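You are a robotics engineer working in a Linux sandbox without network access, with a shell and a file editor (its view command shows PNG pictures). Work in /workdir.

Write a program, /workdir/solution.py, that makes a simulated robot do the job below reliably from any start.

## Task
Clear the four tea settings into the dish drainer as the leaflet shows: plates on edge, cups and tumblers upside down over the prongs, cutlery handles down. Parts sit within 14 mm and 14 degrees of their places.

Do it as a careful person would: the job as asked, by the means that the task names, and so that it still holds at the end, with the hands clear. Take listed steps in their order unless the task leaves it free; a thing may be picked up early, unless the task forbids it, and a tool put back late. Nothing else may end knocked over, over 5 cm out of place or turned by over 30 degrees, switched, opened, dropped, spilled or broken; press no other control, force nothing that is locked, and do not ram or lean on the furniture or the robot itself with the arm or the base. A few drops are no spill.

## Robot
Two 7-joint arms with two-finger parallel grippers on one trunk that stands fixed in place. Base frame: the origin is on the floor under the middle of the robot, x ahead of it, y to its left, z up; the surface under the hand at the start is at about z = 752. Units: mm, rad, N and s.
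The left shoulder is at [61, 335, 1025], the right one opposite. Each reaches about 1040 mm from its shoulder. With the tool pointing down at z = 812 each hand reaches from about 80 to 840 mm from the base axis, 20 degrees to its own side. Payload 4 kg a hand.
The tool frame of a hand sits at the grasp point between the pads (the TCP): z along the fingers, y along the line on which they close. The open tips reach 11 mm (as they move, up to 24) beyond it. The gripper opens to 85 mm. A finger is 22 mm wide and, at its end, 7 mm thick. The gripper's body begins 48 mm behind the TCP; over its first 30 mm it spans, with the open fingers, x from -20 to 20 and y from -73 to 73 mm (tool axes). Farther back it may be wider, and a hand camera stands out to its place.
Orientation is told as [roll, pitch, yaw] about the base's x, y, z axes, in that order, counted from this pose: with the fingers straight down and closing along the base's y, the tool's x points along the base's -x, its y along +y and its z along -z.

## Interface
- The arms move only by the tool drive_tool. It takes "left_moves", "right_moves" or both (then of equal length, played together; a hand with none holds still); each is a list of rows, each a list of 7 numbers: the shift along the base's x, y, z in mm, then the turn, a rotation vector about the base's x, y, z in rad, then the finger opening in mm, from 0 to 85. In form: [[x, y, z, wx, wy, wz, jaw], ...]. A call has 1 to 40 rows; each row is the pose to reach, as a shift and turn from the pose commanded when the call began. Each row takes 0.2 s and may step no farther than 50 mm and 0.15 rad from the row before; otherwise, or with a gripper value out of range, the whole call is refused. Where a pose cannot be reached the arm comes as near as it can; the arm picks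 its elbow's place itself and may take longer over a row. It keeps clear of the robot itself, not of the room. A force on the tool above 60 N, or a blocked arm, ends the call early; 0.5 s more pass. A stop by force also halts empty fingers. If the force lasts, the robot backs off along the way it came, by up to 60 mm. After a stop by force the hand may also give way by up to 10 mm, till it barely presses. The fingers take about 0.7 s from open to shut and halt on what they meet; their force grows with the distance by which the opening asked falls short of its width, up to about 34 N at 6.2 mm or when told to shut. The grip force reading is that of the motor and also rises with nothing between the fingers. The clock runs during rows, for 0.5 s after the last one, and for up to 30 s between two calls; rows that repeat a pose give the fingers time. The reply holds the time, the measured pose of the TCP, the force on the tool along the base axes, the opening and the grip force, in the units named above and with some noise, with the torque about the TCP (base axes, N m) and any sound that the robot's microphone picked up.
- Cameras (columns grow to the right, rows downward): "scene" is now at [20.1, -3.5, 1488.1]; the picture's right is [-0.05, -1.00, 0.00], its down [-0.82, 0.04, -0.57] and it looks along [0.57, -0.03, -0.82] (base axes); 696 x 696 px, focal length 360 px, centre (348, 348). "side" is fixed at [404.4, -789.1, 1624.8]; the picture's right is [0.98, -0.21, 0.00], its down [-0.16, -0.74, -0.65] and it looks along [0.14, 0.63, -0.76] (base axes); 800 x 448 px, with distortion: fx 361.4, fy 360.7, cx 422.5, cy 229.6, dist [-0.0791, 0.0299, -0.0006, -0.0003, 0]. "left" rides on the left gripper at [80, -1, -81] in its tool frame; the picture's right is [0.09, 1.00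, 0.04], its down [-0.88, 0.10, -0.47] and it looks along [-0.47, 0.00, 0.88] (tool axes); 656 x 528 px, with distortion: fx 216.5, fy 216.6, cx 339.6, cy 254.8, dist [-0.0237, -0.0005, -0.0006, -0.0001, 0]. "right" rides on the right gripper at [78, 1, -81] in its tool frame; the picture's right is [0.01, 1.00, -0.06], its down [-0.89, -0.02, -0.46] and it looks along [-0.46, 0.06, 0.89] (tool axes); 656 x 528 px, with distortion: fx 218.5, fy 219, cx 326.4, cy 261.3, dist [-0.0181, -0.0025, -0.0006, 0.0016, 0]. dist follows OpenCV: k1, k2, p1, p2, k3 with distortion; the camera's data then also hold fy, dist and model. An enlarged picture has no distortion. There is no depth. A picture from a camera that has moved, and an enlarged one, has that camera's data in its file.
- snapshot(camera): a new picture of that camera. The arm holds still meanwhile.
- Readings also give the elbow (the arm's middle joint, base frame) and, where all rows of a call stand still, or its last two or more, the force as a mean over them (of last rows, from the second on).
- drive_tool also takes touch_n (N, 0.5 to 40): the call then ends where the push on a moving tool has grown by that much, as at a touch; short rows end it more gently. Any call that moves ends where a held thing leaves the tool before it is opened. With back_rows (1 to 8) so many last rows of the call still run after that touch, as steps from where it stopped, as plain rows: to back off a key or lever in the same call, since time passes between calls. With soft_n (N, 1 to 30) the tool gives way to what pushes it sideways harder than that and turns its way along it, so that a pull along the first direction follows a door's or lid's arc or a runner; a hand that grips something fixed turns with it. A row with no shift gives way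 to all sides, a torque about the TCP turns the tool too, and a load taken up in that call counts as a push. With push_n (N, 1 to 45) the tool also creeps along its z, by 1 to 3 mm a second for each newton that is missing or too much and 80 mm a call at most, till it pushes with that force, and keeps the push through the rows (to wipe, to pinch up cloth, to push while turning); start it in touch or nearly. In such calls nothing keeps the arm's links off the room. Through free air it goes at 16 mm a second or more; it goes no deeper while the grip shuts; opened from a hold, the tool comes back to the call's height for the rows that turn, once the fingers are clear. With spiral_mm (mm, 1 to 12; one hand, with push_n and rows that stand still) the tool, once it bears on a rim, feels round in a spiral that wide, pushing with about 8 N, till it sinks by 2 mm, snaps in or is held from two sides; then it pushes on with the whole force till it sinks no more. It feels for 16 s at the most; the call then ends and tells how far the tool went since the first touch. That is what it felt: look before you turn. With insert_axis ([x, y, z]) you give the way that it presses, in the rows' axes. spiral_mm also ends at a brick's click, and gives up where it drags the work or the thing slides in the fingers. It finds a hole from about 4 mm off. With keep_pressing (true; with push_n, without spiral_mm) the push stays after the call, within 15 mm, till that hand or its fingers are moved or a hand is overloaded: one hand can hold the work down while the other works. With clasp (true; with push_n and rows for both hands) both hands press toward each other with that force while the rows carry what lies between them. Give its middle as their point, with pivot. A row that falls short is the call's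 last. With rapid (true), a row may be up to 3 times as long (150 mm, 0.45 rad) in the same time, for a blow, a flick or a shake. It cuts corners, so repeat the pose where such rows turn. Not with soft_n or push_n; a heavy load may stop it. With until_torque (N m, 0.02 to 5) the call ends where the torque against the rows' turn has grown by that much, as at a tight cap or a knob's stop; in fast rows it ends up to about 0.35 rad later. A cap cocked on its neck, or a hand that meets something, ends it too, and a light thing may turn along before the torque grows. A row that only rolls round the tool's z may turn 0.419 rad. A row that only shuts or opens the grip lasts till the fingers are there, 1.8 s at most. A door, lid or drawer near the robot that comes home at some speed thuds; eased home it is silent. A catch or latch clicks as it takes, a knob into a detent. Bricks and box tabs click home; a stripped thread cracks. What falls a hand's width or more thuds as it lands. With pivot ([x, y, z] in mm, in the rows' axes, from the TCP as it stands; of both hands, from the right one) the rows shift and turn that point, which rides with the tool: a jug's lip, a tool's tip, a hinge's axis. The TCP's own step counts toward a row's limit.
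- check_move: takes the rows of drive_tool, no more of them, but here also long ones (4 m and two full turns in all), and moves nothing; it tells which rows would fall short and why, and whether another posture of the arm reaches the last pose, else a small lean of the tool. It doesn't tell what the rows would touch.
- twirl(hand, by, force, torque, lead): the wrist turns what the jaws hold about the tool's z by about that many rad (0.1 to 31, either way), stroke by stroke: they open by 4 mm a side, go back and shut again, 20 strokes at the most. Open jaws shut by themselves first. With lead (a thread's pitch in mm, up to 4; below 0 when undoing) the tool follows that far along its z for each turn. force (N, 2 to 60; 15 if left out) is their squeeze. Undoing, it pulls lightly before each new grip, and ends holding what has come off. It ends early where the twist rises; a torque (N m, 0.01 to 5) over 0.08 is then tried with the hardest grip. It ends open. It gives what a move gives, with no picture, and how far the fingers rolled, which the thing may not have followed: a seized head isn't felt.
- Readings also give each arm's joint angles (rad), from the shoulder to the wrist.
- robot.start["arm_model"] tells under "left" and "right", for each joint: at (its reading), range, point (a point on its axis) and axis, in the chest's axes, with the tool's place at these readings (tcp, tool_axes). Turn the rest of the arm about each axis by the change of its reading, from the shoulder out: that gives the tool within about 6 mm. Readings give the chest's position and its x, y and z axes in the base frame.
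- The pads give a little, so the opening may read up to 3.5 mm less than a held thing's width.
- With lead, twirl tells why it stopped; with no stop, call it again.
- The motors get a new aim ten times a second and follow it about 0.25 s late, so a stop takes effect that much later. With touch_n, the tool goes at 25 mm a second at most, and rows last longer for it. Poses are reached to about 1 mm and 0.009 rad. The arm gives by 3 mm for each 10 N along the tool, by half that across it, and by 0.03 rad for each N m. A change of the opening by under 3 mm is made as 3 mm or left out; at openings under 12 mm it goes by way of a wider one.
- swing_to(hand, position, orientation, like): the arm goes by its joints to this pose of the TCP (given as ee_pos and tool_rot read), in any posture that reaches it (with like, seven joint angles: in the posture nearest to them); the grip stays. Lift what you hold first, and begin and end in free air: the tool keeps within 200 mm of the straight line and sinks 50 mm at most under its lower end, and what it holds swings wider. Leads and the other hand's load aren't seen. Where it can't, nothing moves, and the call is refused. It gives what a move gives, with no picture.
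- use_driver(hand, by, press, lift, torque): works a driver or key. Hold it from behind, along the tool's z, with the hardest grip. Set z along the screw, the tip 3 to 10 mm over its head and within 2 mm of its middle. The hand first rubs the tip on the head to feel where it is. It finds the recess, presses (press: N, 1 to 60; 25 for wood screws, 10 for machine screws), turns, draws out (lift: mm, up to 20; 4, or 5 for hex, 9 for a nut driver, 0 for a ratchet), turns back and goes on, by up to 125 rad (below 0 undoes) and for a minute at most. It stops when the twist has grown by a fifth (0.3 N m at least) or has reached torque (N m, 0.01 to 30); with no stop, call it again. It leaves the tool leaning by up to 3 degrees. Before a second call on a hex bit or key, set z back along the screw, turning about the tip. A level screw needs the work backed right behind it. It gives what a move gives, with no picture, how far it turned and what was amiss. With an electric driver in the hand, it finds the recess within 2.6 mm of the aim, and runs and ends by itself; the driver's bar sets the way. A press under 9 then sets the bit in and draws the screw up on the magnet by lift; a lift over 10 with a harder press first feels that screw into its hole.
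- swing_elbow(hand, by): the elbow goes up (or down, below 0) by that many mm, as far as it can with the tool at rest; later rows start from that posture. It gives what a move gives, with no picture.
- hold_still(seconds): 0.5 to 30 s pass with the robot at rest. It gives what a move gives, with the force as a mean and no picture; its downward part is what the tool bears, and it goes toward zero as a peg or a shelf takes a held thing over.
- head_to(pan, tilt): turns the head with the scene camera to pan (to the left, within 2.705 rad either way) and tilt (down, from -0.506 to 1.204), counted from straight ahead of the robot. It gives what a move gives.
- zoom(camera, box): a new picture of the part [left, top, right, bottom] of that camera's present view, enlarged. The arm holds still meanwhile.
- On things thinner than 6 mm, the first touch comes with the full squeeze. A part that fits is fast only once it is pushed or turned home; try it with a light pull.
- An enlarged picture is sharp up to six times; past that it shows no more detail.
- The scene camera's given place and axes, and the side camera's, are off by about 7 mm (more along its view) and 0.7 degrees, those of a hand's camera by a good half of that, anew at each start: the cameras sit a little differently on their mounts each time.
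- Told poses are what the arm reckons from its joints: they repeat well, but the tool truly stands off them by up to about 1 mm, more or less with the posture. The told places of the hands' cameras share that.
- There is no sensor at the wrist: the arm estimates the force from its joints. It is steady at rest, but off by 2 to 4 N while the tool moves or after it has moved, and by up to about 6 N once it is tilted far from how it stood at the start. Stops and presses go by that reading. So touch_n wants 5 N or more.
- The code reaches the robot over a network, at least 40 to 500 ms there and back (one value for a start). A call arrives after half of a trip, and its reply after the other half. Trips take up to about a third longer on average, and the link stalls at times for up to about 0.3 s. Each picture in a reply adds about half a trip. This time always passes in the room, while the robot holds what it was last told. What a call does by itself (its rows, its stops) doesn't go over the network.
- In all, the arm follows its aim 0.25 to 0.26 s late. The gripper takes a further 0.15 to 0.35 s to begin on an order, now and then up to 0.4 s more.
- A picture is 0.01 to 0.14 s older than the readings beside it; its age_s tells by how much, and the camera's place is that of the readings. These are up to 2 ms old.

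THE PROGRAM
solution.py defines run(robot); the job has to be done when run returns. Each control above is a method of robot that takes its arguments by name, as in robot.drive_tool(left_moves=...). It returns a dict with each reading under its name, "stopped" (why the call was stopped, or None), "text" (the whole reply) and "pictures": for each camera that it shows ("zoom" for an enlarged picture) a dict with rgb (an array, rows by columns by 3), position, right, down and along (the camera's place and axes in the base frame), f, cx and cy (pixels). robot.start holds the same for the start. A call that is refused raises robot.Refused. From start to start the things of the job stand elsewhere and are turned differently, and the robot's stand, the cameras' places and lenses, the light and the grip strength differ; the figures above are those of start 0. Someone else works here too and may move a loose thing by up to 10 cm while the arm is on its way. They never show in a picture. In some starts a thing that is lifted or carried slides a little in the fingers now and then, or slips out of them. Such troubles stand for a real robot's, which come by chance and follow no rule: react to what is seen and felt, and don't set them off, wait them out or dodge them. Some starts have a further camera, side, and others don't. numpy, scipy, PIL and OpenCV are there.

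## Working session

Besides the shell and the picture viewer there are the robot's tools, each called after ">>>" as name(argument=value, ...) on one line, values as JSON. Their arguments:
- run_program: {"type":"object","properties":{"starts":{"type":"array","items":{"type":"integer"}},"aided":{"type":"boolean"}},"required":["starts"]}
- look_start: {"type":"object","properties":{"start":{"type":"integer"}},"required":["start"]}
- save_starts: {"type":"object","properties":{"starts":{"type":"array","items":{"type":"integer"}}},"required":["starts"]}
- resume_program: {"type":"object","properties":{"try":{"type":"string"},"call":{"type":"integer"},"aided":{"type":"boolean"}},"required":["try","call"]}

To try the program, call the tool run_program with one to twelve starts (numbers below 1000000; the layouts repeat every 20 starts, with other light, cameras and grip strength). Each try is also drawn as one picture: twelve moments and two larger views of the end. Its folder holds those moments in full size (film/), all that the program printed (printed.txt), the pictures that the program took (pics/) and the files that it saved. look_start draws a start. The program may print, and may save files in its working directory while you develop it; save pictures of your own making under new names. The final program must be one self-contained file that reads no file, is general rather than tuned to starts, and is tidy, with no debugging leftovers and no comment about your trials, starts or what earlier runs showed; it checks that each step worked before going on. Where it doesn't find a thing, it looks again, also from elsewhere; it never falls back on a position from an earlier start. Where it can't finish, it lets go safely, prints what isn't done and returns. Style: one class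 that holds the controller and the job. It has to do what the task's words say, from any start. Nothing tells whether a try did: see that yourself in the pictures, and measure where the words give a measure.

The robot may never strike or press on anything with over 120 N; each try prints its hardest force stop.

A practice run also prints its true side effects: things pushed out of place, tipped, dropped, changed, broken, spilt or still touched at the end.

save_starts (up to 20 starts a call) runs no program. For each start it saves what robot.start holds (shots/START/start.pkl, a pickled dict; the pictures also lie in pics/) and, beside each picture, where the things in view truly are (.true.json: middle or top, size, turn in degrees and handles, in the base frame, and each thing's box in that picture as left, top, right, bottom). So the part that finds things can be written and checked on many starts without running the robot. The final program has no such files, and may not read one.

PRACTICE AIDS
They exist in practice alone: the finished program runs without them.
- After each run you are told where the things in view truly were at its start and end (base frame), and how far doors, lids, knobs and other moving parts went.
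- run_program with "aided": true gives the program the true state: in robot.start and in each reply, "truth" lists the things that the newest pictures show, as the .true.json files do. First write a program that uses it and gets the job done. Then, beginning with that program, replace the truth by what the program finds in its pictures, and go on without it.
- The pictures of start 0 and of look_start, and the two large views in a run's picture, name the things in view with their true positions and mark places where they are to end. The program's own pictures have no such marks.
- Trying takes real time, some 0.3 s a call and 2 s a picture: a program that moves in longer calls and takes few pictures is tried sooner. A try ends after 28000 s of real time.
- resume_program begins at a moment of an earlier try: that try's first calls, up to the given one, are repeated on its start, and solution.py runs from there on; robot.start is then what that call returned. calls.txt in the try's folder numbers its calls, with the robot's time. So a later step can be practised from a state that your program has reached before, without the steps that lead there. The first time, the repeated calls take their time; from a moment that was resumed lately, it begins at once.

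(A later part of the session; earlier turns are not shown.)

```bash
cd /workdir && cat src/c_see.py src/d_match.py
```

```text
    # -------------------------------------------------------------------- pictures

    @staticmethod
    def told_pose(picture):
        rotation = np.column_stack([picture["right"], picture["down"], picture["along"]])
        return pose(picture["position"], Rotation.from_matrix(rotation).as_matrix())

    def view_of(self, camera, picture, told=None):
        told = self.told_pose(picture) if told is None else told
        return Record(camera=camera, rgb=picture["rgb"].astype(np.float32), told=told,
                      pose=told @ self.camera_error[camera], distortion=picture.get("dist", (0, 0, 0, 0, 0)),
                      focal=np.array([picture["f"], picture.get("fy", picture["f"])]),
                      centre=np.array([picture["cx"], picture["cy"]]) - 0.5, maps={},
                      arms=[self.body_balls(hand, self.joints(hand)[None], loaded=False) for hand in HANDS])

    @staticmethod
    def project(view, points):
        local = (points - view.pose[:3, 3]) @ view.pose[:3, :3]
        flat = np.clip(local[..., :2] / np.maximum(local[..., 2:], 1.0), -2, 2)
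        if any(view.distortion):
            k1, k2, p1, p2, k3 = view.distortion
            x, y = flat[..., 0], flat[..., 1]
            r = np.minimum(x * x + y * y, 3.5)
            gain = 1 + r * (k1 + r * (k2 + r * k3))
            flat = np.stack([x * gain + 2 * p1 * x * y + p2 * (r + 2 * x * x),
                             y * gain + 2 * p2 * x * y + p1 * (r + 2 * y * y)], -1)
        return flat * view.focal + view.centre

    @staticmethod
    def depth(view, points):
        return (points - view.pose[:3, 3]) @ view.pose[:3, 2]

    def sample(self, view, image, points):
        """The values that an image of this view has at a table of points."""
        pixels = self.project(view, points).astype(np.float32)
        return cv2.remap(image, pixels, None, cv2.INTER_LINEAR, borderMode=cv2.BORDER_REPLICATE)

    def look(self, camera, points=None, margin=0.0):
        """A new view: enlarged on the points and a margin round them, or else the whole picture."""
        if points is not None:
            told = self.tool(camera) @ self.mount[camera] if camera in HANDS else None
            whole = self.view_of(camera, self.lens[camera], told)
            around = margin * np.r_[whole.pose[:3, :3].T, -whole.pose[:3, :3].T]
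            pixels = self.project(whole, (np.reshape(points, (-1, 1, 3)) + around).reshape(-1, 3))
            size = np.array(whole.rgb.shape[1::-1])
            low, high = np.clip(pixels.min(0), 0, size), np.clip(pixels.max(0), 0, size)
            if (high - low).min() > 12:
                reply = self.robot.zoom(camera=camera, box=[int(edge) for edge in (*low, *high)])
                self.seen = reply.get("truth", [])  # DEBUG
                self.keep_view(camera, reply["pictures"]["zoom"])  # DEBUG
                return self.view_of(camera, reply["pictures"]["zoom"])
        self.lens[camera] = self.robot.snapshot(camera=camera)["pictures"][camera]
        return self.view_of(camera, self.lens[camera])

    @staticmethod
    def grid(frame, half_x, half_y, step):
        x, y = np.meshgrid(np.arange(-half_x, half_x + 1e-6, step), np.arange(-half_y, half_y + 1e-6, step))
        return carry(frame, np.stack([x, y, 0 * x], -1))

    # ------------------------------------------------------- finding the drainer

    @staticmethod
    def holes():
        return np.array([(u, v, HOLE_TOP) for v in HOLE_V.values() for u in HOLE_U])

    def darkness(self, view, grid, step):
        """How much darker a hole-sized disc is than the ring round it, at each point of a grid."""
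        shade = np.log(self.sample(view, view.rgb, grid).mean(2) + 25)
        size = int(14 / step)
        apart = step * np.hypot(*np.ogrid[-size:size + 1, -size:size + 1])
        disc, ring = (apart < 6.5).astype(np.float32), ((apart > 11) & (apart < 14)).astype(np.uint8)
        return cv2.erode(cv2.blur(shade, (3, 3)), ring) - cv2.filter2D(shade, -1, disc / disc.sum())

    def match_holes(self, view, frame, reach, angles):
        """The best match of the eight holes in a level plane: its strength, its angle and the holes' places."""
        step = 1.5
        grid = self.grid(frame, reach + 90, reach + 60, step)
        dark = np.clip(cv2.dilate(self.darkness(view, grid, step), np.ones((3, 3))), 0, 0.5)
        dark = cv2.GaussianBlur(dark, (0, 0), 1)
        matches = []
        for angle, size in product(angles, (0.95, 0.98, 1.01, 1.04)):
            pattern = size * (self.holes() - self.holes().mean(0)) @ turn(EZ, angle).T
            total = sum(np.roll(dark, -np.round(hole[1::-1] / step).astype(int), (0, 1)) for hole in pattern)
            best = np.unravel_index(np.argmax(total), total.shape)
            matches.append((total[best] / 8, angle, grid[best] + pattern @ frame[:3, :3].T))
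        return max(matches, key=lambda match: match[0])

    def hole_middle(self, view, guess):
        """The middle of the round rim near the guess, or None where no whole rim shows."""
        rays = np.array([heading(a) for a in np.arange(48) * 7.5 * DEG])
        radii = np.arange(4, 13.5, 0.1)
        for _ in range(2):
            shade = self.sample(view, view.rgb, guess + rays[:, None] * radii[:, None]).mean(2)
            rim = rays[:, :2] * radii[np.argmax(ndimage.gaussian_filter1d(shade, 3, order=1), 1), None]
            circle = least_squares(lambda c: length(rim - c[:2], axis=1) - c[2], (0, 0, HOLE_RADIUS),
                                   loss="cauchy", f_scale=0.4)
            guess = guess + np.r_[circle.x[:2], 0]
        whole = np.mean(np.abs(circle.fun) < 0.6) > 0.7 and abs(circle.x[2] - HOLE_RADIUS) < 1.2
        return guess if whole else None

    def sight_holes(self, view):
        """The holes of the cutlery block that a view shows, and their pixels."""
        frame = self.rack @ pose(self.scale * self.holes().mean(0))
        middles = [self.hole_middle(view, guess) for guess in self.match_holes(view, frame, 35, (0,))[2]]
        shown = [k for k, middle in enumerate(middles) if middle is not None]
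        if len(shown) < 6:
            return []
        return [(view, self.holes()[shown], self.project(view, np.array([middles[k] for k in shown])))]

    def adjust(self, sightings):
        """Fits the drainer's place and size and the cameras' mounting errors to the sightings of the holes."""
        cameras = list(self.camera_error)
        spread = np.concatenate([[30, 30, 12, 0.1, 0.04]] + [np.repeat([4, 0.007], 3) * (1 if c in HANDS else 2)
                                                             for c in cameras])
        first = np.r_[self.rack[:3, 3], np.arctan2(self.rack[1, 0], self.rack[0, 0]), 1, np.zeros(18)]

        def misfit(x):
            values = first + x * spread
            self.rack, self.table, self.scale = pose(values[:3], turn(EZ, values[3])), values[2], values[4]
            for camera, error in zip(cameras, values[5:].reshape(-1, 6)):
                self.camera_error[camera] = nudged(np.eye(4), error)
            errors = [0.3 * x]
            for view, holes, pixels in sightings:
                view.pose = view.told @ self.camera_error[view.camera]
                points = carry(self.rack, self.scale * holes)
                distance = length(points.mean(0) - view.pose[:3, 3])
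                errors.append(((self.project(view, points) - pixels) * distance / view.focal).ravel())
            return np.concatenate(errors)

        errors = misfit(least_squares(misfit, np.zeros(23), loss="soft_l1").x)
        return np.sqrt(np.mean(errors[23:] ** 2))

    def find_drainer(self):
        """Finds the drainer roughly, from the head, and returns the sighting."""
        frame = pose((480, 110, ROUGH_TABLE + HOLE_TOP), turn(EZ, -90 * DEG))
        for pan, reach in ((0.0, 190), (0.2, 300), (-0.2, 300)):
            self.state.update(self.robot.head_to(pan=pan, tilt=0.95))
            self.look("scene")
            view = self.look("scene", self.grid(frame, reach + 90, reach + 60, 30))
            strength, angle, holes = self.match_holes(view, frame, reach, np.arange(-30, 31, 2) * DEG)
            rotation = turn(EZ, angle - 90 * DEG)
            self.rack = pose(holes.mean(0) - rotation @ self.holes().mean(0), rotation)
            sightings = self.sight_holes(view)
            if sightings:
                self.adjust(sightings)
                return sightings
        raise RuntimeError("the dish drainer is not in sight")

    def viewpoint(self, hand, target, distance, rotation, row=-0.1):
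        """The tool pose with this rotation from which the hand's camera shows the target at that height."""
        return pose(target - rotation @ carry(self.mount[hand], (0, row * distance, distance)), rotation)

    def calibrate(self):
        """Looks at the cutlery block from several sides with each hand."""
        sightings = self.find_drainer()
        for hand in HANDS:
            count = len(sightings)
            for spin, lean, bearing, distance in ((0, 25, 0, 300), (50, 38, -60, 230), (100, 12, 0, 210),
                                                  (150, 30, 40, 260), (100, 30, 0, 300), (20, 20, -30, 250)):
                if len(sightings) == count + 4:
                    break
                target = carry(self.rack, self.scale * self.holes().mean(0))
                outward = unit((target - self.arm[hand].points[0]) * [1, 1, 0])
                ways, costs = [], []
                for more_spin, more_lean, part in product((0, -25, 25), (0, 10, 20), (1, 0.5, 0)):
                    hinge = np.cross(turn(EZ, SIDE[hand] * bearing * part * DEG) @ outward, EZ)
                    rotation = (turn(hinge, (lean + more_lean) * DEG)
                                @ turn(EZ, SIDE[hand] * (spin + more_spin) * DEG) @ DOWN)
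                    ways.append([self.viewpoint(hand, target, distance, rotation)])
                    costs.append(abs(more_spin) / 25 + more_lean / 10 + 2 * (1 - part))
                low = self.hand_gap(hand, np.array(ways)[:, 0], self.jaw[hand], self.solids()) < 40
                plan = self.choose(hand, ways, np.where(low, np.inf, costs))
                if plan:
                    self.travel(plan)
                    self.drive(hand, self.aim[hand], rest=2)
                    sightings += self.sight_holes(self.look(hand, carry(self.rack, self.scale * self.holes()), 40))
                    self.adjust(sightings)
            self.park(hand)
            if len(sightings) < count + 3:
                raise RuntimeError(f"the {hand} camera does not see the cutlery block")
        if self.adjust(sightings) > 1.0:
            raise RuntimeError("the views of the cutlery block do not agree")
        for view, holes, _ in sightings:
            between = carry(self.rack, self.scale * (holes + [14, 0, 0]))
            self.grey[view.camera] = np.median(self.sample(view, view.rgb, between[None])[0], 0)
        return sightings

    def find_leaflet(self):
        """Finds the bright card behind the drainer, so that the arms keep clear of it."""
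        view = self.look("scene")
        shade = cv2.dilate(np.log(view.rgb.mean(2) + 25), np.ones((3, 3)))
        places = self.grid(pose(self.rack[:3, 3] + (270, -100, 0)), 110, 200, 8).reshape(-1, 1, 3)
        frames = pose(places, turn(EZ, np.arange(-21, 22, 3) * DEG) @ turn(EY, 30 * DEG)).reshape(-1, 4, 4)
        inside, outside = ([(0, y, margin) for y in range(-190, 191, 38)]
                           + [(0, y, z) for y in (margin - 210, 210 - margin) for z in (40, 80, 120, 160)]
                           for margin in (12, -12))
        bright, dark = (self.sample(view, shade, carry(frames, points)) for points in (inside, outside))
        frame = frames[np.argmax(np.clip(bright - dark, 0, 0.6).mean(1))]
        self.furniture = [self.box(frame, (-8, -222, 0), (200, 222, 310))]
        self.log("leaflet", frame[:3, 3], np.arctan2(-frame[0, 1], frame[1, 1]) / DEG)  # DEBUG

    # ------------------------------------------------------------ matching outlines

    def prepare(self, view):
        """Adds to a view its maps of colour, of edge directions and of how far it sees past the arms."""
        smooth = cv2.GaussianBlur(view.rgb, (0, 0), 1.1)
        grey = self.grey[view.camera]
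        red, green, blue = np.moveaxis(np.log(smooth * (grey.mean() / grey) + 8), 2, 0)
        bluish = np.clip((blue - red - 0.12) / 0.15, 0, 1) * np.clip((green - red) / 0.06, 0, 1)
        yellow = np.clip((green - blue - 0.45) / 0.25, 0, 1) * np.clip((0.55 - red + green) / 0.15, 0, 1)
        level = cv2.blur(smooth, (25, 25)) + 30
        dx, dy = (cv2.Sobel(smooth, -1, *order, scale=1 / 8) / level for order in ((1, 0), (0, 1)))
        doubled = np.dstack([(dx * dx - dy * dy).mean(2), (2 * dx * dy).mean(2)])
        power = length(doubled, axis=2)
        floor = 4 * np.median(power) + 1e-4
        view.maps = {"plate": bluish, "cup": bluish, "handle": bluish, "tumbler": yellow, "fork": 1 - bluish,
                     "spoon": 1 - bluish, "drainer": 1 - bluish,
                     "edges": doubled / (cv2.dilate(power, np.ones((5, 5))) + floor)[..., None]}
        view.open = np.full(power.shape, 1e4, np.float32)
        points, radii = np.concatenate([arm[0][0] for arm in view.arms]), np.concatenate([arm[1] for arm in view.arms])
        depths, pixels = self.depth(view, points), self.project(view, points).astype(int)
        for k in np.argsort(-depths):
            if depths[k] > 2 * radii[k]:
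                size = int((radii[k] + 1) * view.focal[0] / depths[k])
                cv2.circle(view.open, pixels[k].tolist(), size, float(depths[k]), -1)
        view.clear = view.open.copy()

    @staticmethod
    def edge_map(view, blur):
        """The edge directions of a view, spread over about this many pixels."""
        blur = 2 ** (round(2 * np.log2(np.clip(blur, 0.7, 16))) / 2)
        if blur not in view.maps:
            spread = cv2.GaussianBlur(view.maps["edges"], (0, 0), blur) * np.float32(np.hypot(blur, 1))
            view.maps[blur] = spread / np.sqrt(0.6 + 0.4 * (spread ** 2).sum(2, keepdims=True))
        return view.maps[blur]

    def contours(self, kind, poses, eye):
        """In a thing's own frame, the lines where it shows edges to an eye and points where it shows its colour."""
        eye = np.einsum("nij,ni->nj", poses[:, :3, :3], eye - poses[:, :3, 3]) / self.scale
        if kind in CUTLERY:
            _, beside, above = unit(eye * [0, 1, 1]).T[..., None, None]
            spine = edge_of(kind) * [1, 0, 1]
            across = edge_of(kind) * EY * np.sign(above) - 1.1 * beside * EZ
            head = [(spine + part * across)[:, -7:-1] * (np.abs(above) > 0.3) for part in (-0.76, -0.39, 0.39, 0.76)]
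            if kind == "spoon":
                sight = unit(carry(inverse(BOWL), eye))[:, None]
                level = unit(np.cross(sight, EZ))
                down = np.cross(sight, level)
                angles = np.arccos(0.6 / np.maximum(0.6, -down[..., 2:])) * np.linspace(-1, 1, 9)[:, None]
                head = [carry(BOWL, np.cos(angles) * down + np.sin(angles) * level)]
            return [spine + across, spine - across] + head, spine[None, 2:-7]
        if kind == "drainer":
            lines = [hole + HOLE_RADIUS * heading(np.arange(13) * 30 * DEG) for hole in self.holes()]
            for (left, near, _), (right, far, z) in (BLOCK, TRAY):
                corners = np.array([(left, near, z), (right, near, z), (right, far, z), (left, far, z)])
                lines += list(np.linspace(corners, np.roll(corners, 1, 0), 16, axis=1))
            return [line[None] for line in lines], self.holes()[None] + 14 * EX
        if kind == "handle":
            across = 2.8 * unit(np.cross(np.gradient(HANDLE, axis=0), eye[:, None] - HANDLE))
            return [HANDLE + across, HANDLE - across], HANDLE[None]
        shape, (x, y, z) = ROUND[kind], eye.T
        mouth, foot = np.array(shape.mouth), np.array(shape.foot)
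        side = np.arccos(np.clip((foot[0] + (mouth[0] - foot[0]) * z / mouth[1]) / np.hypot(x, y), -1, 1))

        def arc(circle, span, count):
            angles = np.arctan2(y, x)[:, None] + span[:, None] * np.linspace(-1, 1, count)
            return circle[0] * heading(angles) + circle[1] * EZ

        rim = np.where(z > mouth[1], np.pi, side)
        walls = np.stack([arc(circle, side, 2) for circle in np.linspace(foot, mouth, 8)], 2)
        walls *= (np.sin(side) > 0.01)[:, None, None, None]
        lines = [arc(mouth, rim, 29), arc(foot, np.where(z < 0, np.pi, side), 25), walls[:, 0], walls[:, 1]]
        lines += [arc(ring, np.pi * (z > mouth[1] + 0.3 * np.hypot(x, y)), 25) for ring in shape.rings]
        if kind == "plate":
            return lines, arc((52, 12), rim, 20)
        skin = [arc(foot + part * (mouth - foot), 0.7 * side, 5) for part in (0.2, 0.5, 0.8)]
        return lines, np.concatenate(skin + [arc(mouth - (1.1, 0.3), rim, 12)], 1)

    def in_sight(self, view, kind, points):
        """The pixels of a table of points, and which of them nothing hides."""
        pixels = self.project(view, points).astype(np.float32)
        shown = cv2.remap(view.clear, pixels, None, cv2.INTER_NEAREST) > np.maximum(self.depth(view, points), 1)
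        if kind in CUTLERY:
            local = carry(inverse(self.rack), points) / self.scale
            shown &= ((local < BLOCK[0]) | (local > BLOCK[1] - 4)).any(2)
        return pixels, shown

    def match(self, views, kind, poses, blur=1.0):
        """For each pose of a thing: how well its edges and its colour show, and how much of it is in sight."""
        sums = np.zeros((5, len(poses)))
        for view in views:
            lines, skin = self.contours(kind, poses, view.pose[:3, 3])
            joined = np.concatenate([np.arange(line.shape[1]) > 0 for line in lines])[1:]
            pixels, shown = self.in_sight(view, kind, carry(poses, self.scale * np.concatenate(lines, 1)))
            middles, (dx, dy) = (pixels[:, 1:] + pixels[:, :-1]) / 2, np.moveaxis(np.diff(pixels, axis=1), 2, 0)
            density = view.focal[0] / length(poses[:, :3, 3] - view.pose[:3, 3], axis=1).mean()
            edges = cv2.remap(self.edge_map(view, blur * density), middles, None, cv2.INTER_LINEAR)
            size = np.hypot(dx, dy) + 1e-6
            along = -(edges[..., 0] * (dx * dx - dy * dy) + edges[..., 1] * 2 * dx * dy) / size ** 2
            weight = joined * size / density
            shown = weight * (shown[:, 1:] & shown[:, :-1])
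            pixels, clear = self.in_sight(view, kind, carry(poses, self.scale * skin))
            colour = cv2.remap(view.maps[kind], pixels, None, cv2.INTER_LINEAR)
            sums += [part.sum(1) for part in (shown * along, shown, weight, colour * clear, clear)]
        edge, colour = sums[0] / (0.75 * sums[1] + 0.25 * sums[2]), sums[3] / (sums[4] + 1)
        return Record(edge=edge, colour=colour, shown=sums[1] / sums[2], score=edge * (0.3 + 0.7 * np.sqrt(colour)))

    def fit(self, views, kind, seeds, freedom, blur=3.0, stiffness=0.005):
        """The pose that matches best near the seeds, at a cost that grows with the freedom it uses."""
        seeds, pivot = np.reshape(seeds, (-1, 4, 4)), freedom.pivot
        changes, count, reach = np.zeros((len(seeds), 6)), 14 * np.count_nonzero(freedom.spread), 1.0
        while reach * blur > 0.125:
            draws = self.random.normal(size=(len(seeds), max(count, 200 // len(seeds)), 6))
            draws *= reach * self.random.choice([0.0, 0.3, 0.8], draws.shape) * (freedom.spread > 0)
            draws[:, 0] = 0
            draws = (draws + changes[:, None]).reshape(-1, 6)
            tried = nudged(np.eye(4), draws * freedom.spread) @ inverse(pivot)
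            tried = np.repeat(seeds @ pivot, len(draws) // len(seeds), 0) @ tried
            scores = self.match(views, kind, tried, max(0.5, reach * blur)).score - stiffness * (draws ** 2).sum(1)
            scores = scores.reshape(len(seeds), -1)
            order = np.argsort(-scores.max(1))[:max(1, int(0.75 * len(seeds)))]
            best = order * scores.shape[1] + scores.argmax(1)[order]
            seeds, changes, reach = seeds[order], draws[best], 0.78 * reach
        return tried[best[0]]

    def mask(self, views, thing):
        """Marks what the other things hide of this one, or all that they cover while its place is unknown."""
        for view in views:
            if not view.maps:
                self.prepare(view)
            view.clear, eye = view.open.copy(), view.pose[:3, 3]
            distance = np.inf if thing.pose is None else length(self.middle(thing) - eye)
            for other in self.things:
                if other is thing or other.pose is None or length(self.middle(other) - eye) > distance:
                    continue
                lines = self.contours(other.kind, other.pose[None], eye)[0]
                pixels = [self.project(view, carry(other.pose, self.scale * line[0])).astype(np.int32) for line in lines]
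                if other.kind in CUTLERY:
                    border = np.r_[pixels[0], pixels[1][::-1]]
                elif thing.kind in CUTLERY and other.kind == "plate" and other.pose[2, 2] > 0.9:
                    continue
                else:
                    border = cv2.convexHull(np.concatenate(pixels))
                cv2.fillPoly(view.clear, [border], 0)
                cv2.polylines(view.clear, [border], True, 0, int(3 * view.focal[0] / length(self.middle(other) - eye)) + 1)

    def middle(self, thing):
        return carry(thing.pose, self.scale * middle_of(thing.kind))

    def spot_handle(self, views, cup):
        """Turns a cup's pose about its axis to where the views so far show its handle."""
        spun = cup.pose @ pose(rotation=turn(EZ, np.arange(144) * 2.5 * DEG))
        for view in views:
            for line in self.contours("cup", cup.pose[None], view.pose[:3, 3])[0]:
                pixels = self.project(view, carry(cup.pose, self.scale * line[0])).astype(np.int32)
                width = 3 * view.focal[0] / length(self.middle(cup) - view.pose[:3, 3])
                cv2.polylines(view.clear, [pixels], False, 0, int(width) + 1)
            found = self.match([view], "handle", spun, 0.8)
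            cup.votes = 0.8 * cup.votes + found.edge * found.colour * np.sqrt(found.shown)
        best = np.argmax(cup.votes)
        cup.pose, cup.votes = spun[best], np.roll(cup.votes, -best)
```

```bash
cd /workdir && cat src/e_find.py
```

```text
    # ------------------------------------------------------------ finding the things

    def freedom(self, kind, frame, shifts, turns, pivot=None):
        """The shifts and turns open to a thing at this pose: about a pivot, or else its middle and the base's axes."""
        pivot = pose(carry(frame, self.scale * middle_of(kind))) if pivot is None else pivot
        return Record(pivot=inverse(frame) @ pivot, spread=np.r_[shifts, turns])

    def candidates(self, views, thing, poses, count):
        """The best few of many rough poses, each fitted to the views."""
        self.mask(views, thing)
        kind, poses = thing.kind, poses.reshape(-1, 4, 4)
        if not len(poses):
            return []
        blur = 2.0 if kind in CUTLERY else 3.0
        scores = np.concatenate([self.match(views, kind, part, blur).score
                                 for part in np.array_split(poses, len(poses) // 1500 + 1)])
        marks = carry(poses, [(-20, 0, 0), (20, 0, 0)] if kind in CUTLERY else [(0, 0, 0), (0, 0, 40)])
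        found = []
        while len(found) < count and scores.max() > 0.15:
            best = np.argmax(scores)
            found.append(self.fit(views, kind, poses[best], self.freedom(kind, poses[best], (4, 4, 0), (0, 0, 0.07)), 2))
            scores[length(marks - marks[best], axis=2).max(1) < (7 if kind in CUTLERY else 14)] = 0
        return found

    def assign(self, views, things, found, least=FOUND):
        """Gives the things the candidate poses that match best, each hiding what it covers from the next."""
        while True:
            offers = []
            for thing in {thing.kind: thing for thing in things if thing.pose is None and found[thing.kind]}.values():
                self.mask(views, thing)
                scores = self.match(views, thing.kind, np.array(found[thing.kind]), 1.2).score
                offers.append((scores.max(), thing, found[thing.kind][np.argmax(scores)]))
            score, thing, place = max(offers, key=lambda offer: offer[0], default=(0, None, None))
            if score < least:
                return
            thing.pose, thing.votes = place, 0.0
            if thing.kind == "cup":
                self.mask(views, thing)
                self.spot_handle(views, thing)
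            self.report("found", thing, score)  # DEBUG

    def forget(self, thing):
        thing.last, thing.pose, thing.place = self.middle(thing), None, None

    def missing(self, kinds):
        return [thing for thing in self.things if thing.kind in kinds and thing.pose is None]

    def look_from_above(self, hand, target, distance, margin, row=-0.1):
        """A view of a target from a hand that has gone over it."""
        hinge = np.cross(target - self.arm[hand].points[0], EZ)
        options = list(product((0, 15, 30), (0, 70), range(0, 360, 20)))
        ways = np.array([self.viewpoint(hand, target, distance + more,
                                        turn(hinge, lean * DEG) @ turn(EZ, spin * DEG) @ DOWN, row)
                         for lean, more, spin in options])
        costs = np.array(options) @ [0.06, 0.03, 0]
        plan = self.choose(hand, ways[:, None], np.where(self.hand_gap(hand, ways, 85, self.solids()) < 35, np.inf, costs))
        if not plan:
            raise RuntimeError(f"the {hand} hand can't get over the place to be looked at")
        self.jaw[hand] = 85.0
        self.travel(plan)
        self.drive(hand, self.aim[hand], rest=3)
        return self.look(hand, target, margin)

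    def nearer_hand(self, point):
        return "left" if point[1] > 0 else "right"

    def refit(self, views, thing, freedom, others=None):
        """Moves a thing to the best match near its pose or near other rough ones; tells whether there is one."""
        self.mask(views, thing)
        fitted = [self.fit(views, thing.kind, [thing.pose] * (1 if others is None else 4), freedom)]
        if others is not None:
            others = others.reshape(-1, 4, 4)
            seeds = others[np.argsort(-self.match(views, thing.kind, others, 1.5).score)[:5]]
            fitted.append(self.fit(views, thing.kind, seeds, freedom, 1.5))
        scores = self.match(views, thing.kind, np.array(fitted)).score - 0.06 * np.arange(len(fitted))
        old = thing.pose  # DEBUG
        if scores.max() > FOUND:
            thing.pose = fitted[np.argmax(scores)]
            if thing.kind == "cup":
                self.spot_handle(views, thing)
        self.report("refit" if others is None else "FIT", thing, scores.max(), "d", difference(old @ pose(middle_of(thing.kind)), thing.pose @ pose(middle_of(thing.kind))) / [1, 1, 1, DEG, DEG, DEG], *([] if others is None else [np.argmax(scores)] + ["%.2f" % self.match([v], thing.kind, thing.pose[None]).score[0] for v in views]))  # DEBUG
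        return scores.max() > FOUND

    def review(self, view, target):
        """Corrects the places of the target and of the crockery near it, and forgets those that aren't there."""
        near = [thing for thing in self.things if thing.kind in ROUND and thing.pose is not None and thing.place is None
                and thing is not target and length(self.middle(thing) - view.pose[:3, 3]) < 380]
        for thing in near + [target]:
            self.mask([view], thing)
            if thing is target or self.match([view], thing.kind, thing.pose[None]).shown[0] > 0.7:
                freedom = self.freedom(thing.kind, thing.pose, (5, 5, 0), (0, 0, 0.05 * (thing.kind in CUTLERY)))
                if not self.refit([view], thing, freedom):
                    self.forget(thing)

    def find_crockery(self):
        """Looks from the head for the plates, cups and tumblers whose places are unknown."""
        for hand in HANDS:
            self.park(hand, (370, 480))
        views, found = [], {kind: [] for kind in ROUND}
        for side in (-1, 1):
            places = self.grid(self.rack @ pose((side * 440, 0, 0)), 230, 310, 5)
            views.append(self.look("scene", places[::10, ::10], 50))
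            for thing in {thing.kind: thing for thing in self.missing(ROUND)}.values():
                found[thing.kind] += self.candidates(views[-1:], thing, pose(places), 7)
            self.assign(views[-1:], self.missing(ROUND), found)

    def find_cutlery(self, plate):
        """Looks closely at a plate for the pieces of cutlery whose places are unknown."""
        centre = self.middle(plate)
        hand = self.nearer_hand(centre)
        view = self.look_from_above(hand, centre, 210, 85)
        self.review(self.look(hand, centre + SIDE[hand] * 80 * EY, 190), plate)
        if plate.pose is None:
            return
        spins = plate.pose @ pose(rotation=turn(EZ, np.arange(0, 360, 3) * DEG))[:, None]
        offsets = np.array(list(product(np.arange(-12, 13, 4), np.arange(-40, 41, 2.5), [0])))
        pieces = list({thing.kind: thing for thing in self.missing(CUTLERY)}.values())
        found = {piece.kind: self.candidates([view], piece, spins @ pose(
            offsets + self.scale * HEIGHT_ON_PLATE[piece.kind] * EZ, turn(EY, 2 * DEG)), 4) for piece in pieces}
        self.assign([view], pieces, found)

    def resting_poses(self, view, kind, spot):
        """Rough poses of a thing that lies level round a spot, where the view shows its colour."""
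        if kind in CUTLERY:
            offsets = np.array(list(product(np.arange(-128, 129, 8), np.arange(-129, 130, 3), [HEIGHT_ON_TABLE])))
            poses = [(np.arange(0, 360, 4), pose(offsets[length(offsets, axis=1) < 135]))]
        else:
            offsets, (radius, height) = self.grid(np.eye(4), 140, 140, 5).reshape(-1, 3), ROUND[kind].mouth
            lying = pose(offsets + self.scale * np.array([-height / 2, 0, radius - 1]), turn(EY, 90 * DEG))
            poses = [(np.zeros(1), pose(offsets))] + [(np.arange(0, 180, 10), lying)] * (kind in VESSELS)
        poses = np.concatenate([(pose(spot, turn(EZ, spins * DEG))[:, None] @ shifts).reshape(-1, 4, 4)
                                for spins, shifts in poses])
        if kind in CUTLERY:
            return poses
        middles = np.array_split(carry(poses, self.scale * middle_of(kind)), 8)
        colour = cv2.blur(view.maps[kind] * (view.clear > 0), (25, 25))
        return poses[np.concatenate([self.sample(view, colour, part[None])[0] for part in middles]) > 0.2]

    def search_around(self, thing, spot):
        """Looks from two sides for a thing that lies in any way near a spot on the table or in the drainer."""
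        kind, hand, spot = thing.kind, self.nearer_hand(spot), np.r_[spot[:2], self.table]
        views = [self.look_from_above(hand, spot + 30 * EZ, 250, 170, row) for row in (-0.5, 0.15)]
        centre = pose(self.scale * middle_of(kind))
        tilts = np.array(list(product(np.arange(-12, 25, 4), *[np.arange(-3, 4) * 0.15] * 2, [0])))
        for level in (0, 30, 65):
            self.mask(views, thing)
            found = []
            for rough in self.candidates(views[:1], thing, self.resting_poses(views[0], kind, spot + level * EZ), 6):
                sight = unit(views[0].pose[:3, 3] - rough[:3, 3])
                tried = nudged(rough @ centre, np.c_[tilts[:, :1] * sight, tilts[:, 1:]])
                for flipped in (tried @ inverse(centre), tried @ pose(rotation=turn(EX, np.pi)) @ inverse(centre)):
                    seeds = flipped[np.argsort(-self.match(views, kind, flipped, 2.0).score)[:4]]
                    found.append(self.fit(views, kind, seeds, self.freedom(kind, seeds[0], (4, 4, 4), (0.1,) * 3), 2))
            self.assign(views, [thing], {kind: found}, SURE)
            if thing.pose is not None:
                return

    def search(self, thing):
        """Looks for a thing where it should be, then round its last place, then all over the table."""
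        last = self.rack[:3, 3] if thing.last is None else thing.last
        if thing.kind in ROUND:
            self.find_crockery()
        for plate in self.things:
            if thing.kind in CUTLERY and thing.pose is None and plate.kind == "plate" and self.is_waiting(plate):
                if thing.last is None or length(self.middle(plate) - last) < 150:
                    self.find_cutlery(plate)
        spots = carry(self.rack, list(product((-520, -320, -110, 110, 320, 520), (-110, 110), [0])))
        for spot in sorted([last, *spots], key=lambda spot: length((spot - last)[:2])):
            if thing.pose is not None:
                return
            try:
                self.search_around(thing, spot)
            except RuntimeError as trouble:
                print("Search:", trouble)
        if thing.pose is None:
            thing.tries += TRIES // 2
            raise RuntimeError(f"a {thing.kind} is nowhere to be seen")

    @staticmethod
    def is_waiting(thing):
        return thing.pose is not None and thing.place is None

    def check_drainer(self, hand):
        """Looks whether the drainer still stands where it did, and follows it with its load if it does not."""
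        drainer = Record(kind="drainer", pose=self.rack)
        corners = carry(self.rack, list(product(*TRAY.T)))
        views = [self.look("scene", corners, 100)]
        self.mask(views, drainer)
        before = self.match(views, "drainer", self.rack[None], 2.0)
        self.log("  drainer %.2f %.2f" % (before.score[0], before.shown[0]))  # DEBUG
        if before.score[0] > SURE:
            return
        views.append(self.look(hand, corners, 100))
        changes = product(*[np.arange(-108, 109, 4)] * 2, [0], [0], [0], np.arange(-24, 25, 2) * DEG)
        found = self.candidates(views, drainer, nudged(self.rack, np.array(list(changes))), 3)
        scores = self.match(views, "drainer", np.array([self.rack] + found)).score
        if scores.max() > max(FOUND, scores[0] + 0.2):
            shift = found[np.argmax(scores) - 1] @ inverse(self.rack)
            self.rack = shift @ self.rack
            for thing in self.things:
                if thing.place is not None:
                    thing.pose = shift @ thing.pose
            raise RuntimeError("the drainer has been moved")

    def take_bearings(self):
        """Finds the drainer and the things, and sets the head's camera right by what the hands saw."""
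        for hand in HANDS:
            self.park(hand)
        sightings = self.calibrate()
        self.find_leaflet()
        self.find_crockery()
        rough = [(thing, self.middle(thing)) for thing in self.things if thing.pose is not None]
        for plate in self.things:
            if plate.kind == "plate" and plate.pose is not None:
                self.find_cutlery(plate)
        view = self.view_of("scene", self.lens["scene"])
        for thing, point in rough:
            if thing.pose is not None and 0 < length(self.middle(thing) - point) < 20:
                fine = carry(inverse(self.rack), self.middle(thing)) / self.scale
                sightings.append((view, fine[None], self.project(view, point[None])))
        misfit = self.adjust(sightings)
        self.log("rack", self.rack[:3, 3], self.scale, "misfit %.2f" % misfit, len(sightings))  # DEBUG
```

```bash
cd /workdir && cat src/f_handle.py
```

```text
    # ------------------------------------------------------------- grips and places

    def grips(self, kind):
        """The ways to hold a thing: the tool's pose in the thing's frame, the width, the opening and a cost."""
        s, grips = self.scale, []

        def add(style, tips, z, y, width, jaw, cost, **more):
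            for flip in (1, -1):
                tool = pose(np.array(tips) - self.tip(width) * z, axes(z, flip * np.cross(y, z)))
                grips.append(Record(style=style, tool=tool, width=width, jaw=jaw, cost=cost, **more))

        if kind in CUTLERY:
            end, width, _ = s * CUTLERY[kind].max(0)
            for face, tilt, at, depth, jaw in product((1, -1), (0, -12, 12, -24, 24), (-12, -3, -21),
                                                      (10, 7.5, 5, 2.5, 0), (19, 14)):
                z = turn(EY, tilt * DEG) @ (-face * EZ)
                add("handle" if depth > 6 else "shallow", (at, 0, -1) + depth * z, z, EY, 6, jaw,
                    abs(tilt) / 15 + abs(at + 12) / 15 + (10 - depth) / 3 + (19 - jaw) / 8)
            for tilt in (0, -15, 15, -30, 30):
                z = turn(EY, tilt * DEG) @ -EX
                for jaw in (44, 2 * width + 10):
                    add("head", (end - 21, 0, -2 if kind == "fork" else 2.5) + 9 * z, z, EY, 2 * width, jaw,
                        abs(tilt) / 15 + (44 - jaw) / 10)
        elif kind in VESSELS:
            (mouth, height), foot = s * np.array(ROUND[kind].mouth), s * ROUND[kind].foot[0]
            ends = (("mouth", height - 13, mouth + 0.3, 0), ("foot", 15, foot + 1.3, 180))
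            for (style, level, radius, flip), spin, tilt in product(ends, range(0, 180, 15), range(-45, 46, 15)):
                y = heading(spin * DEG)
                z = turn(y, (flip + tilt) * DEG) @ -EZ
                if kind == "tumbler" or 45 <= spin <= 135:
                    for play, depth in ((20, 10), (12, 10), (12, 3)):
                        add(style, level * EZ + depth * z, z, y, 2 * radius, 2 * radius + play,
                            (tilt / 25) ** 2 + (20 - play) / 8 + (10 - depth) / 2)
        else:
            for spin in np.arange(0, 360, 10) * DEG:
                out = heading(spin)
                y, z = self.brim_axes(out, BRIM_SLOPE)
                add("brim", self.pinch_point(out) + self.tip(4) * z, z, y, 4, 18, 0.0)
                for tilt, jaw in ((45 * DEG, 22), (60 * DEG, 22), (72 * DEG, 34), (84 * DEG, 34)):
                    y, z = self.brim_axes(out, tilt)
                    depth = (15.5 - 10 * np.cos(tilt)) / np.sin(tilt) + self.tip(4) - self.tip(jaw)
                    add("rim", s * (74.7 * out + 17 * EZ) - (jaw / 2 - 2) * y + depth * z, z, y, 4, jaw,
                        (tilt / DEG - 52) ** 2 / 500, out=out, tilt=tilt)
        return grips

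    @staticmethod
    def brim_axes(out, tilt):
        """For fingers that come at a plate's rim at this tilt: the way to the lower one and the way they point."""
        return np.sin(tilt) * out - np.cos(tilt) * EZ, -np.cos(tilt) * out - np.sin(tilt) * EZ

    def pinch_point(self, out, short=0.0):
        """Where the TCP is on a plate whose brim lies flat between the pads."""
        y, z = self.brim_axes(out, BRIM_SLOPE)
        return 9.3 * EZ + 13.1 * y - (self.scale * 74.7 + 13.3 + short) * z

    def places(self, kind, spins=(0,)):
        """The poses in which a thing is to end, for each of its four places and each turn about its axis."""
        s = self.scale
        if kind in CUTLERY:
            spots = [(u - OFFSET_IN_HOLE, HOLE_V[kind], HOLE_FLOOR + CUTLERY[kind][-1, 0]) for u in HOLE_U]
            rotation = axes(-EX, EZ)
        elif kind == "plate":
            spots, rotation = [(u - 9.3, SLOT_V, SLOT_Z) for u in SLOT_U], axes(EX, EZ)
        else:
            spots, rotation = [(PRONG_U[kind], v, RACK_FLOOR + ROUND[kind].mouth[1]) for v in PRONG_V], axes(-EZ, EX)
        return self.rack @ pose(s * np.array(spots)[:, None], rotation @ turn(EZ, spins))

    def free_place(self, hand, kind):
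        """The place that this hand fills next: slots from the left, else the farthest that it reaches well."""
        taken = [thing.place for thing in self.things if thing.kind == kind]
        free = [place for place in range(4) if place not in taken]
        first = kind == "plate" or (hand == "left") == (kind in CUTLERY)
        return free[0] if first else free[-1]

    def placing_ways(self, hand, thing, grip, width):
        """The ways down to the next free place for a thing held like this, and their costs."""
        kind = thing.kind
        spins = np.arange(0, 360, 10) * DEG if kind in ("plate", "tumbler") else np.zeros(1)
        tools = self.places(kind, spins)[self.free_place(hand, kind)] @ inverse(grip)
        depth = self.scale * (HOLE_TOP - HOLE_FLOOR if kind in CUTLERY else 78 if kind == "plate"
                              else PRONG_TOP[kind] - RACK_FLOOR)
        ways = np.stack([moved(tools, height * EZ) for height in (depth + (85 if kind not in VESSELS else 60), depth + 12, 0)], 1)
        gaps = self.hand_gap(hand, tools, width + 9, self.solids(thing))
        lean = np.arccos(np.clip(-tools[:, 2, 2], -1, 1))
        costs = np.maximum(0, 10 - gaps) / 3 + 2 * lean ** 2
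        return ways, np.where((gaps > 1.5) & (lean < 55 * DEG), costs, np.inf)

    # ------------------------------------------------------------------ picking up

    def plan_pick(self, hand, thing):
        grips = self.grips(thing.kind)
        grips = [grip for grip in grips if (thing.pose @ grip.tool)[2, 2] < -0.6
                 and (grip.style != "rim" or thing.pose[2, 2] > 0.8)]
        if not grips:
            return None
        tools = thing.pose @ np.array([grip.tool for grip in grips])
        near = tools @ pose((0, 0, -42 if thing.kind in VESSELS else -26))
        costs, jaws, solids = np.array([grip.cost for grip in grips]), np.array([grip.jaw for grip in grips]), self.solids(thing)
        support = [solid for solid in solids if self.gap(thing.pose[None, :3, 3], 0, [solid]) < 1]
        others = [solid for solid in solids if not any(solid is part for part in support)]
        for jaw in set(jaws):
            same = jaws == jaw
            gaps = np.minimum(*(self.hand_gap(hand, poses[same], jaw, others) for poses in (tools, near)))
            touching = (gaps < 1) | (self.hand_gap(hand, tools[same], jaw, support) < 0)
            wanted = 1 if thing.kind in CUTLERY else 14
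            costs[same] += np.where(touching, np.inf, np.maximum(0, wanted - gaps) / 3)
        lifted = moved(tools, np.array([self.lift(thing, grip)[-1] for grip in grips]))
        plan = self.choose(hand, np.stack([moved(near, 55 * EZ), near, tools, lifted], 1), costs)
        if plan:
            plan.grip = grips[plan.index]
        return plan

    def pick(self, thing):
        """Picks a thing up and returns the hand that holds it."""
        hand = self.nearer_hand(self.middle(thing))
        for again in (False, True):
            plan = self.plan_pick(hand, thing) or self.plan_pick(OTHER[hand], thing)
            if not plan:
                raise RuntimeError(f"no hand gets at a {thing.kind}")
            hand = plan.hand
            change = difference(self.aim[hand], plan.way[0])
            if not again or length(change[:3]) > 25 or length(change[3:]) > 0.3:
                self.jaw[hand] = 85.0
                self.travel(plan)
                self.drive(hand, self.aim[hand])
                self.check_place(hand, thing)
        grip = plan.grip
        self.log("pick", hand, grip.style, "cost %.1f" % plan.cost, "z", plan.way[2][:3, 2], "jaw %.0f" % grip.jaw, plan.q)  # DEBUG
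        self.grip(hand, grip.jaw, rest=0)
        self.drive(hand, thing.pose @ grip.tool @ inverse(plan.way[2]) @ plan.way[1], stride=25, rest=1)
        self.check_place(hand, thing)
        target = thing.pose @ grip.tool
        if length(target[:3, 3] - plan.way[2][:3, 3]) > 12 or not self.descend(hand, target):
            self.drive(hand, *plan.way[1::-1])
            raise RuntimeError(f"the fingers did not get round a {thing.kind}")
        if grip.style == "shallow":
            self.descend(hand, moved(target, -4 * EZ))
            self.drive(hand, moved(self.tool(hand), 0.7 * EZ))
        width = self.grip(hand, 0)
        self.log("gripped %.1f" % width, "want %.1f" % grip.width, self.state[hand + "_force"])  # DEBUG
        if width < grip.width - 4 or width < 2 or (grip.style != "rim" and width > grip.width + 4):
            self.grip(hand, grip.jaw)
            self.drive(hand, *plan.way[1::-1])
            raise RuntimeError(f"the grip missed a {thing.kind}")
        tool = self.aim[hand]
        rising = moved(tool, np.array(self.lift(thing, grip)))
        thing.grip = self.pinched_plate(grip) if grip.style == "rim" else inverse(tool) @ thing.pose
        thing.width, thing.place, self.held[hand] = grip.width, None, thing
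        self.drive(hand, *rising[:-1], stride=12)
        self.drive(hand, rising[-1], stride=30)
        return hand

    def check_place(self, hand, thing):
        """Looks at a thing that the hand is about to take, and at its neighbours."""
        unknown = len(self.missing(KINDS))
        self.review(self.look(hand, self.middle(thing), 130 if thing.kind == "plate" else 90), thing)
        if len(self.missing(KINDS)) > unknown:
            raise RuntimeError("something is no longer where it was")

    def descend(self, hand, *targets):
        """Goes gently through poses; tells whether the tool got to the last one before it touched anything."""
        self.drive(hand, *targets, stride=5, touch_n=8)
        return length(self.tool(hand)[:3, 3] - targets[-1][:3, 3]) < 2.8

    @staticmethod
    def lift(thing, grip):
        """The shifts that lift a thing; a lying plate first rises about its far side till it is between the pads."""
        shifts = [4 * EZ]
        if grip.style == "rim":
            shifts = [125 * (np.sin(a) * EZ + (np.cos(a) - 1) * thing.pose[:3, :3] @ grip.out)
                      for a in np.linspace(0, grip.tilt - 20 * DEG, 5)[1:]]
        return shifts + [shifts[-1] + 12 * EZ, shifts[-1] + 95 * EZ]

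    def pinched_plate(self, grip):
        """The pose in the tool frame that a plate takes when it is lifted by its rim."""
        z = self.brim_axes(grip.out, BRIM_SLOPE)[1]
        return inverse(pose(self.pinch_point(grip.out, -10 * (grip.tilt > 80 * DEG)), axes(z, grip.tool[:3, 0])))

    def look_at(self, thing, *cameras):
        return [self.look(camera, self.middle(thing), 70 if thing.kind in VESSELS else 100) for camera in cameras]

    def check_grip(self, hand, *cameras):
        """Looks at a held thing and corrects how it sits in the fingers."""
        thing = self.held[hand]
        self.drive(hand, self.aim[hand])
        pads = self.tool(hand) @ pose((0, 0, self.tip(thing.width) - 9))
        changes = np.array(list(product((-10, -5, 0, 5, 10), [0], (-8, -4, 0, 4, 8), [0], np.arange(-70, 71, 5) * DEG, [0])))
        slid = pads @ nudged(np.eye(4), changes) @ inverse(pads) @ thing.pose
        freedom = self.freedom(thing.kind, thing.pose, (2.5, 0.6, 2.5), (0.012, 0.06, 0.015), pads)
        seen = self.refit(self.look_at(thing, *cameras, "scene"), thing, freedom, slid)
        thing.grip = inverse(self.tool(hand)) @ thing.pose
        return seen

    # ---------------------------------------------------------------- handing over

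    def receiving_grips(self, giver):
        """The other hand's grips that keep clear of the giver and suit the place, each with a cost."""
        thing, taker = self.held[giver], OTHER[giver]
        balls = self.hand_balls(giver, thing.width + 14)
        giving = carry(inverse(thing.grip), balls[:, :3])
        offers = []
        for grip in self.grips(thing.kind):
            if grip.style in ("head", "foot") and grip.jaw > grip.width + 15:
                own = self.hand_balls(taker, grip.jaw)
                apart = length(carry(grip.tool, own[:, :3])[:, None] - giving, axis=2) - own[:, 3:] - balls[:, 3]
                ways, costs = self.placing_ways(taker, thing, inverse(grip.tool), grip.width)
                if apart.min() > 3:
                    offers += [(grip, way, cost + grip.cost + max(0, 16 - apart.min()) / 6)
                               for way, cost in zip(ways, costs) if np.isfinite(cost)]
        chosen = []
        while offers and len(chosen) < 3:
            grips, ways, costs = zip(*offers)
            plan = self.choose(taker, ways, costs, effort=0.0)
            if not plan:
                break
            chosen.append((grips[plan.index], plan))
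            offers = [offer for offer in offers if offer[0] is not grips[plan.index]]
        return chosen

    def plan_meeting(self, giver):
        """Plans for both arms to meet in the air, and the taker's grip."""
        thing, taker = self.held[giver], OTHER[giver]
        giving, best = inverse(thing.grip), None
        for grip, placing in self.receiving_grips(giver):
            across = SIDE[giver] * (grip.tool[:3, 2] - giving[:3, 2])
            frame = pose(self.scale * middle_of(thing.kind), axes(across, giving[:3, 1]))
            options = np.array(list(product((0, -25, 25), range(0, 360, 30))))
            rotations = turn(EX, options[:, 0] * DEG) @ turn(EY, options[:, 1] * DEG) @ axes(EY, EX)
            things = pose((self.rack[0, 3] - 60, 0, self.table + 290), rotations) @ inverse(frame)
            ways = {giver: np.stack([things @ giving, things @ giving @ pose((0, 0, -70))], 1),
                    taker: np.stack([things @ grip.tool @ pose((0, 0, -70)), things @ grip.tool], 1)}
            sideways = np.abs(ways[giver][:, 0, :3, 1] @ unit(things[0, :3, 3] - self.lens["scene"]["position"]))
            costs, postures = placing.cost + np.abs(options[:, 0]) / 100 + 8 * np.maximum(0, 0.6 - sideways) * (
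                thing.kind in CUTLERY), {}
            for hand in HANDS:
                postures[hand], more = self.best_postures(hand, ways[hand], 1.0)
                gaps = self.hand_gap(hand, ways[hand], 70, self.solids()).min(1)
                costs = costs + np.where(gaps < 30, np.inf, more)
            costs += 0.6 * np.abs(postures[taker] - placing.q).max(1)
            k = np.argmin(costs)
            if costs[k] < (best.cost if best else np.inf):
                best = Record(cost=costs[k], grip=grip,
                              plans={hand: Record(hand=hand, way=ways[hand][k], q=postures[hand][k]) for hand in HANDS})
        if not best:
            raise RuntimeError(f"a {thing.kind} can't be passed to the other hand")
        return best

    def hand_over(self, giver):
        """Passes the held thing to the other hand, which takes it by the end that is to be on top."""
        thing, taker = self.held[giver], OTHER[giver]
        meeting = self.plan_meeting(giver)
        grip = meeting.grip
        self.log("meet cost %.1f" % meeting.cost, meeting.plans[giver].q, meeting.plans[taker].q)  # DEBUG
        self.travel(meeting.plans[giver])
        self.jaw[taker] = 85.0
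        self.travel(meeting.plans[taker], meeting=True)
        self.drive(taker, self.aim[taker])
        self.check_grip(giver, giver, taker)
        target = self.nearest_twin(thing.kind, thing.pose, meeting.plans[taker].way[1] @ inverse(grip.tool)) @ grip.tool
        self.drive(taker, target @ pose((0, 0, -36)), jaw=grip.jaw, stride=12)
        reached = self.descend(taker, target)
        width = self.grip(taker, 0) if reached else 0
        self.log("taken %.1f" % width, "want %.1f" % grip.width, self.state[taker + "_force"], self.state[giver + "_force"])  # DEBUG
        if abs(width - grip.width) > 4:
            self.grip(taker, grip.jaw)
            self.drive(taker, meeting.plans[taker].way[0])
            raise RuntimeError(f"the {taker} hand did not get hold of a {thing.kind}")
        self.held[giver], self.held[taker] = None, thing
        self.grip(giver, thing.width + 14)
        thing.grip, thing.width = inverse(self.tool(taker)) @ thing.pose, grip.width
        self.drive(giver, self.aim[giver] @ pose((0, 0, -70)), stride=25)
        return taker

    @staticmethod
    def nearest_twin(kind, frame, other):
        """A thing's pose; for one that is round all over, turned about its axis to be nearest to another."""
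        return pose(frame[:3, 3], axes(frame[:3, 2], other[:3, 0])) if kind in ("plate", "tumbler") else frame
```

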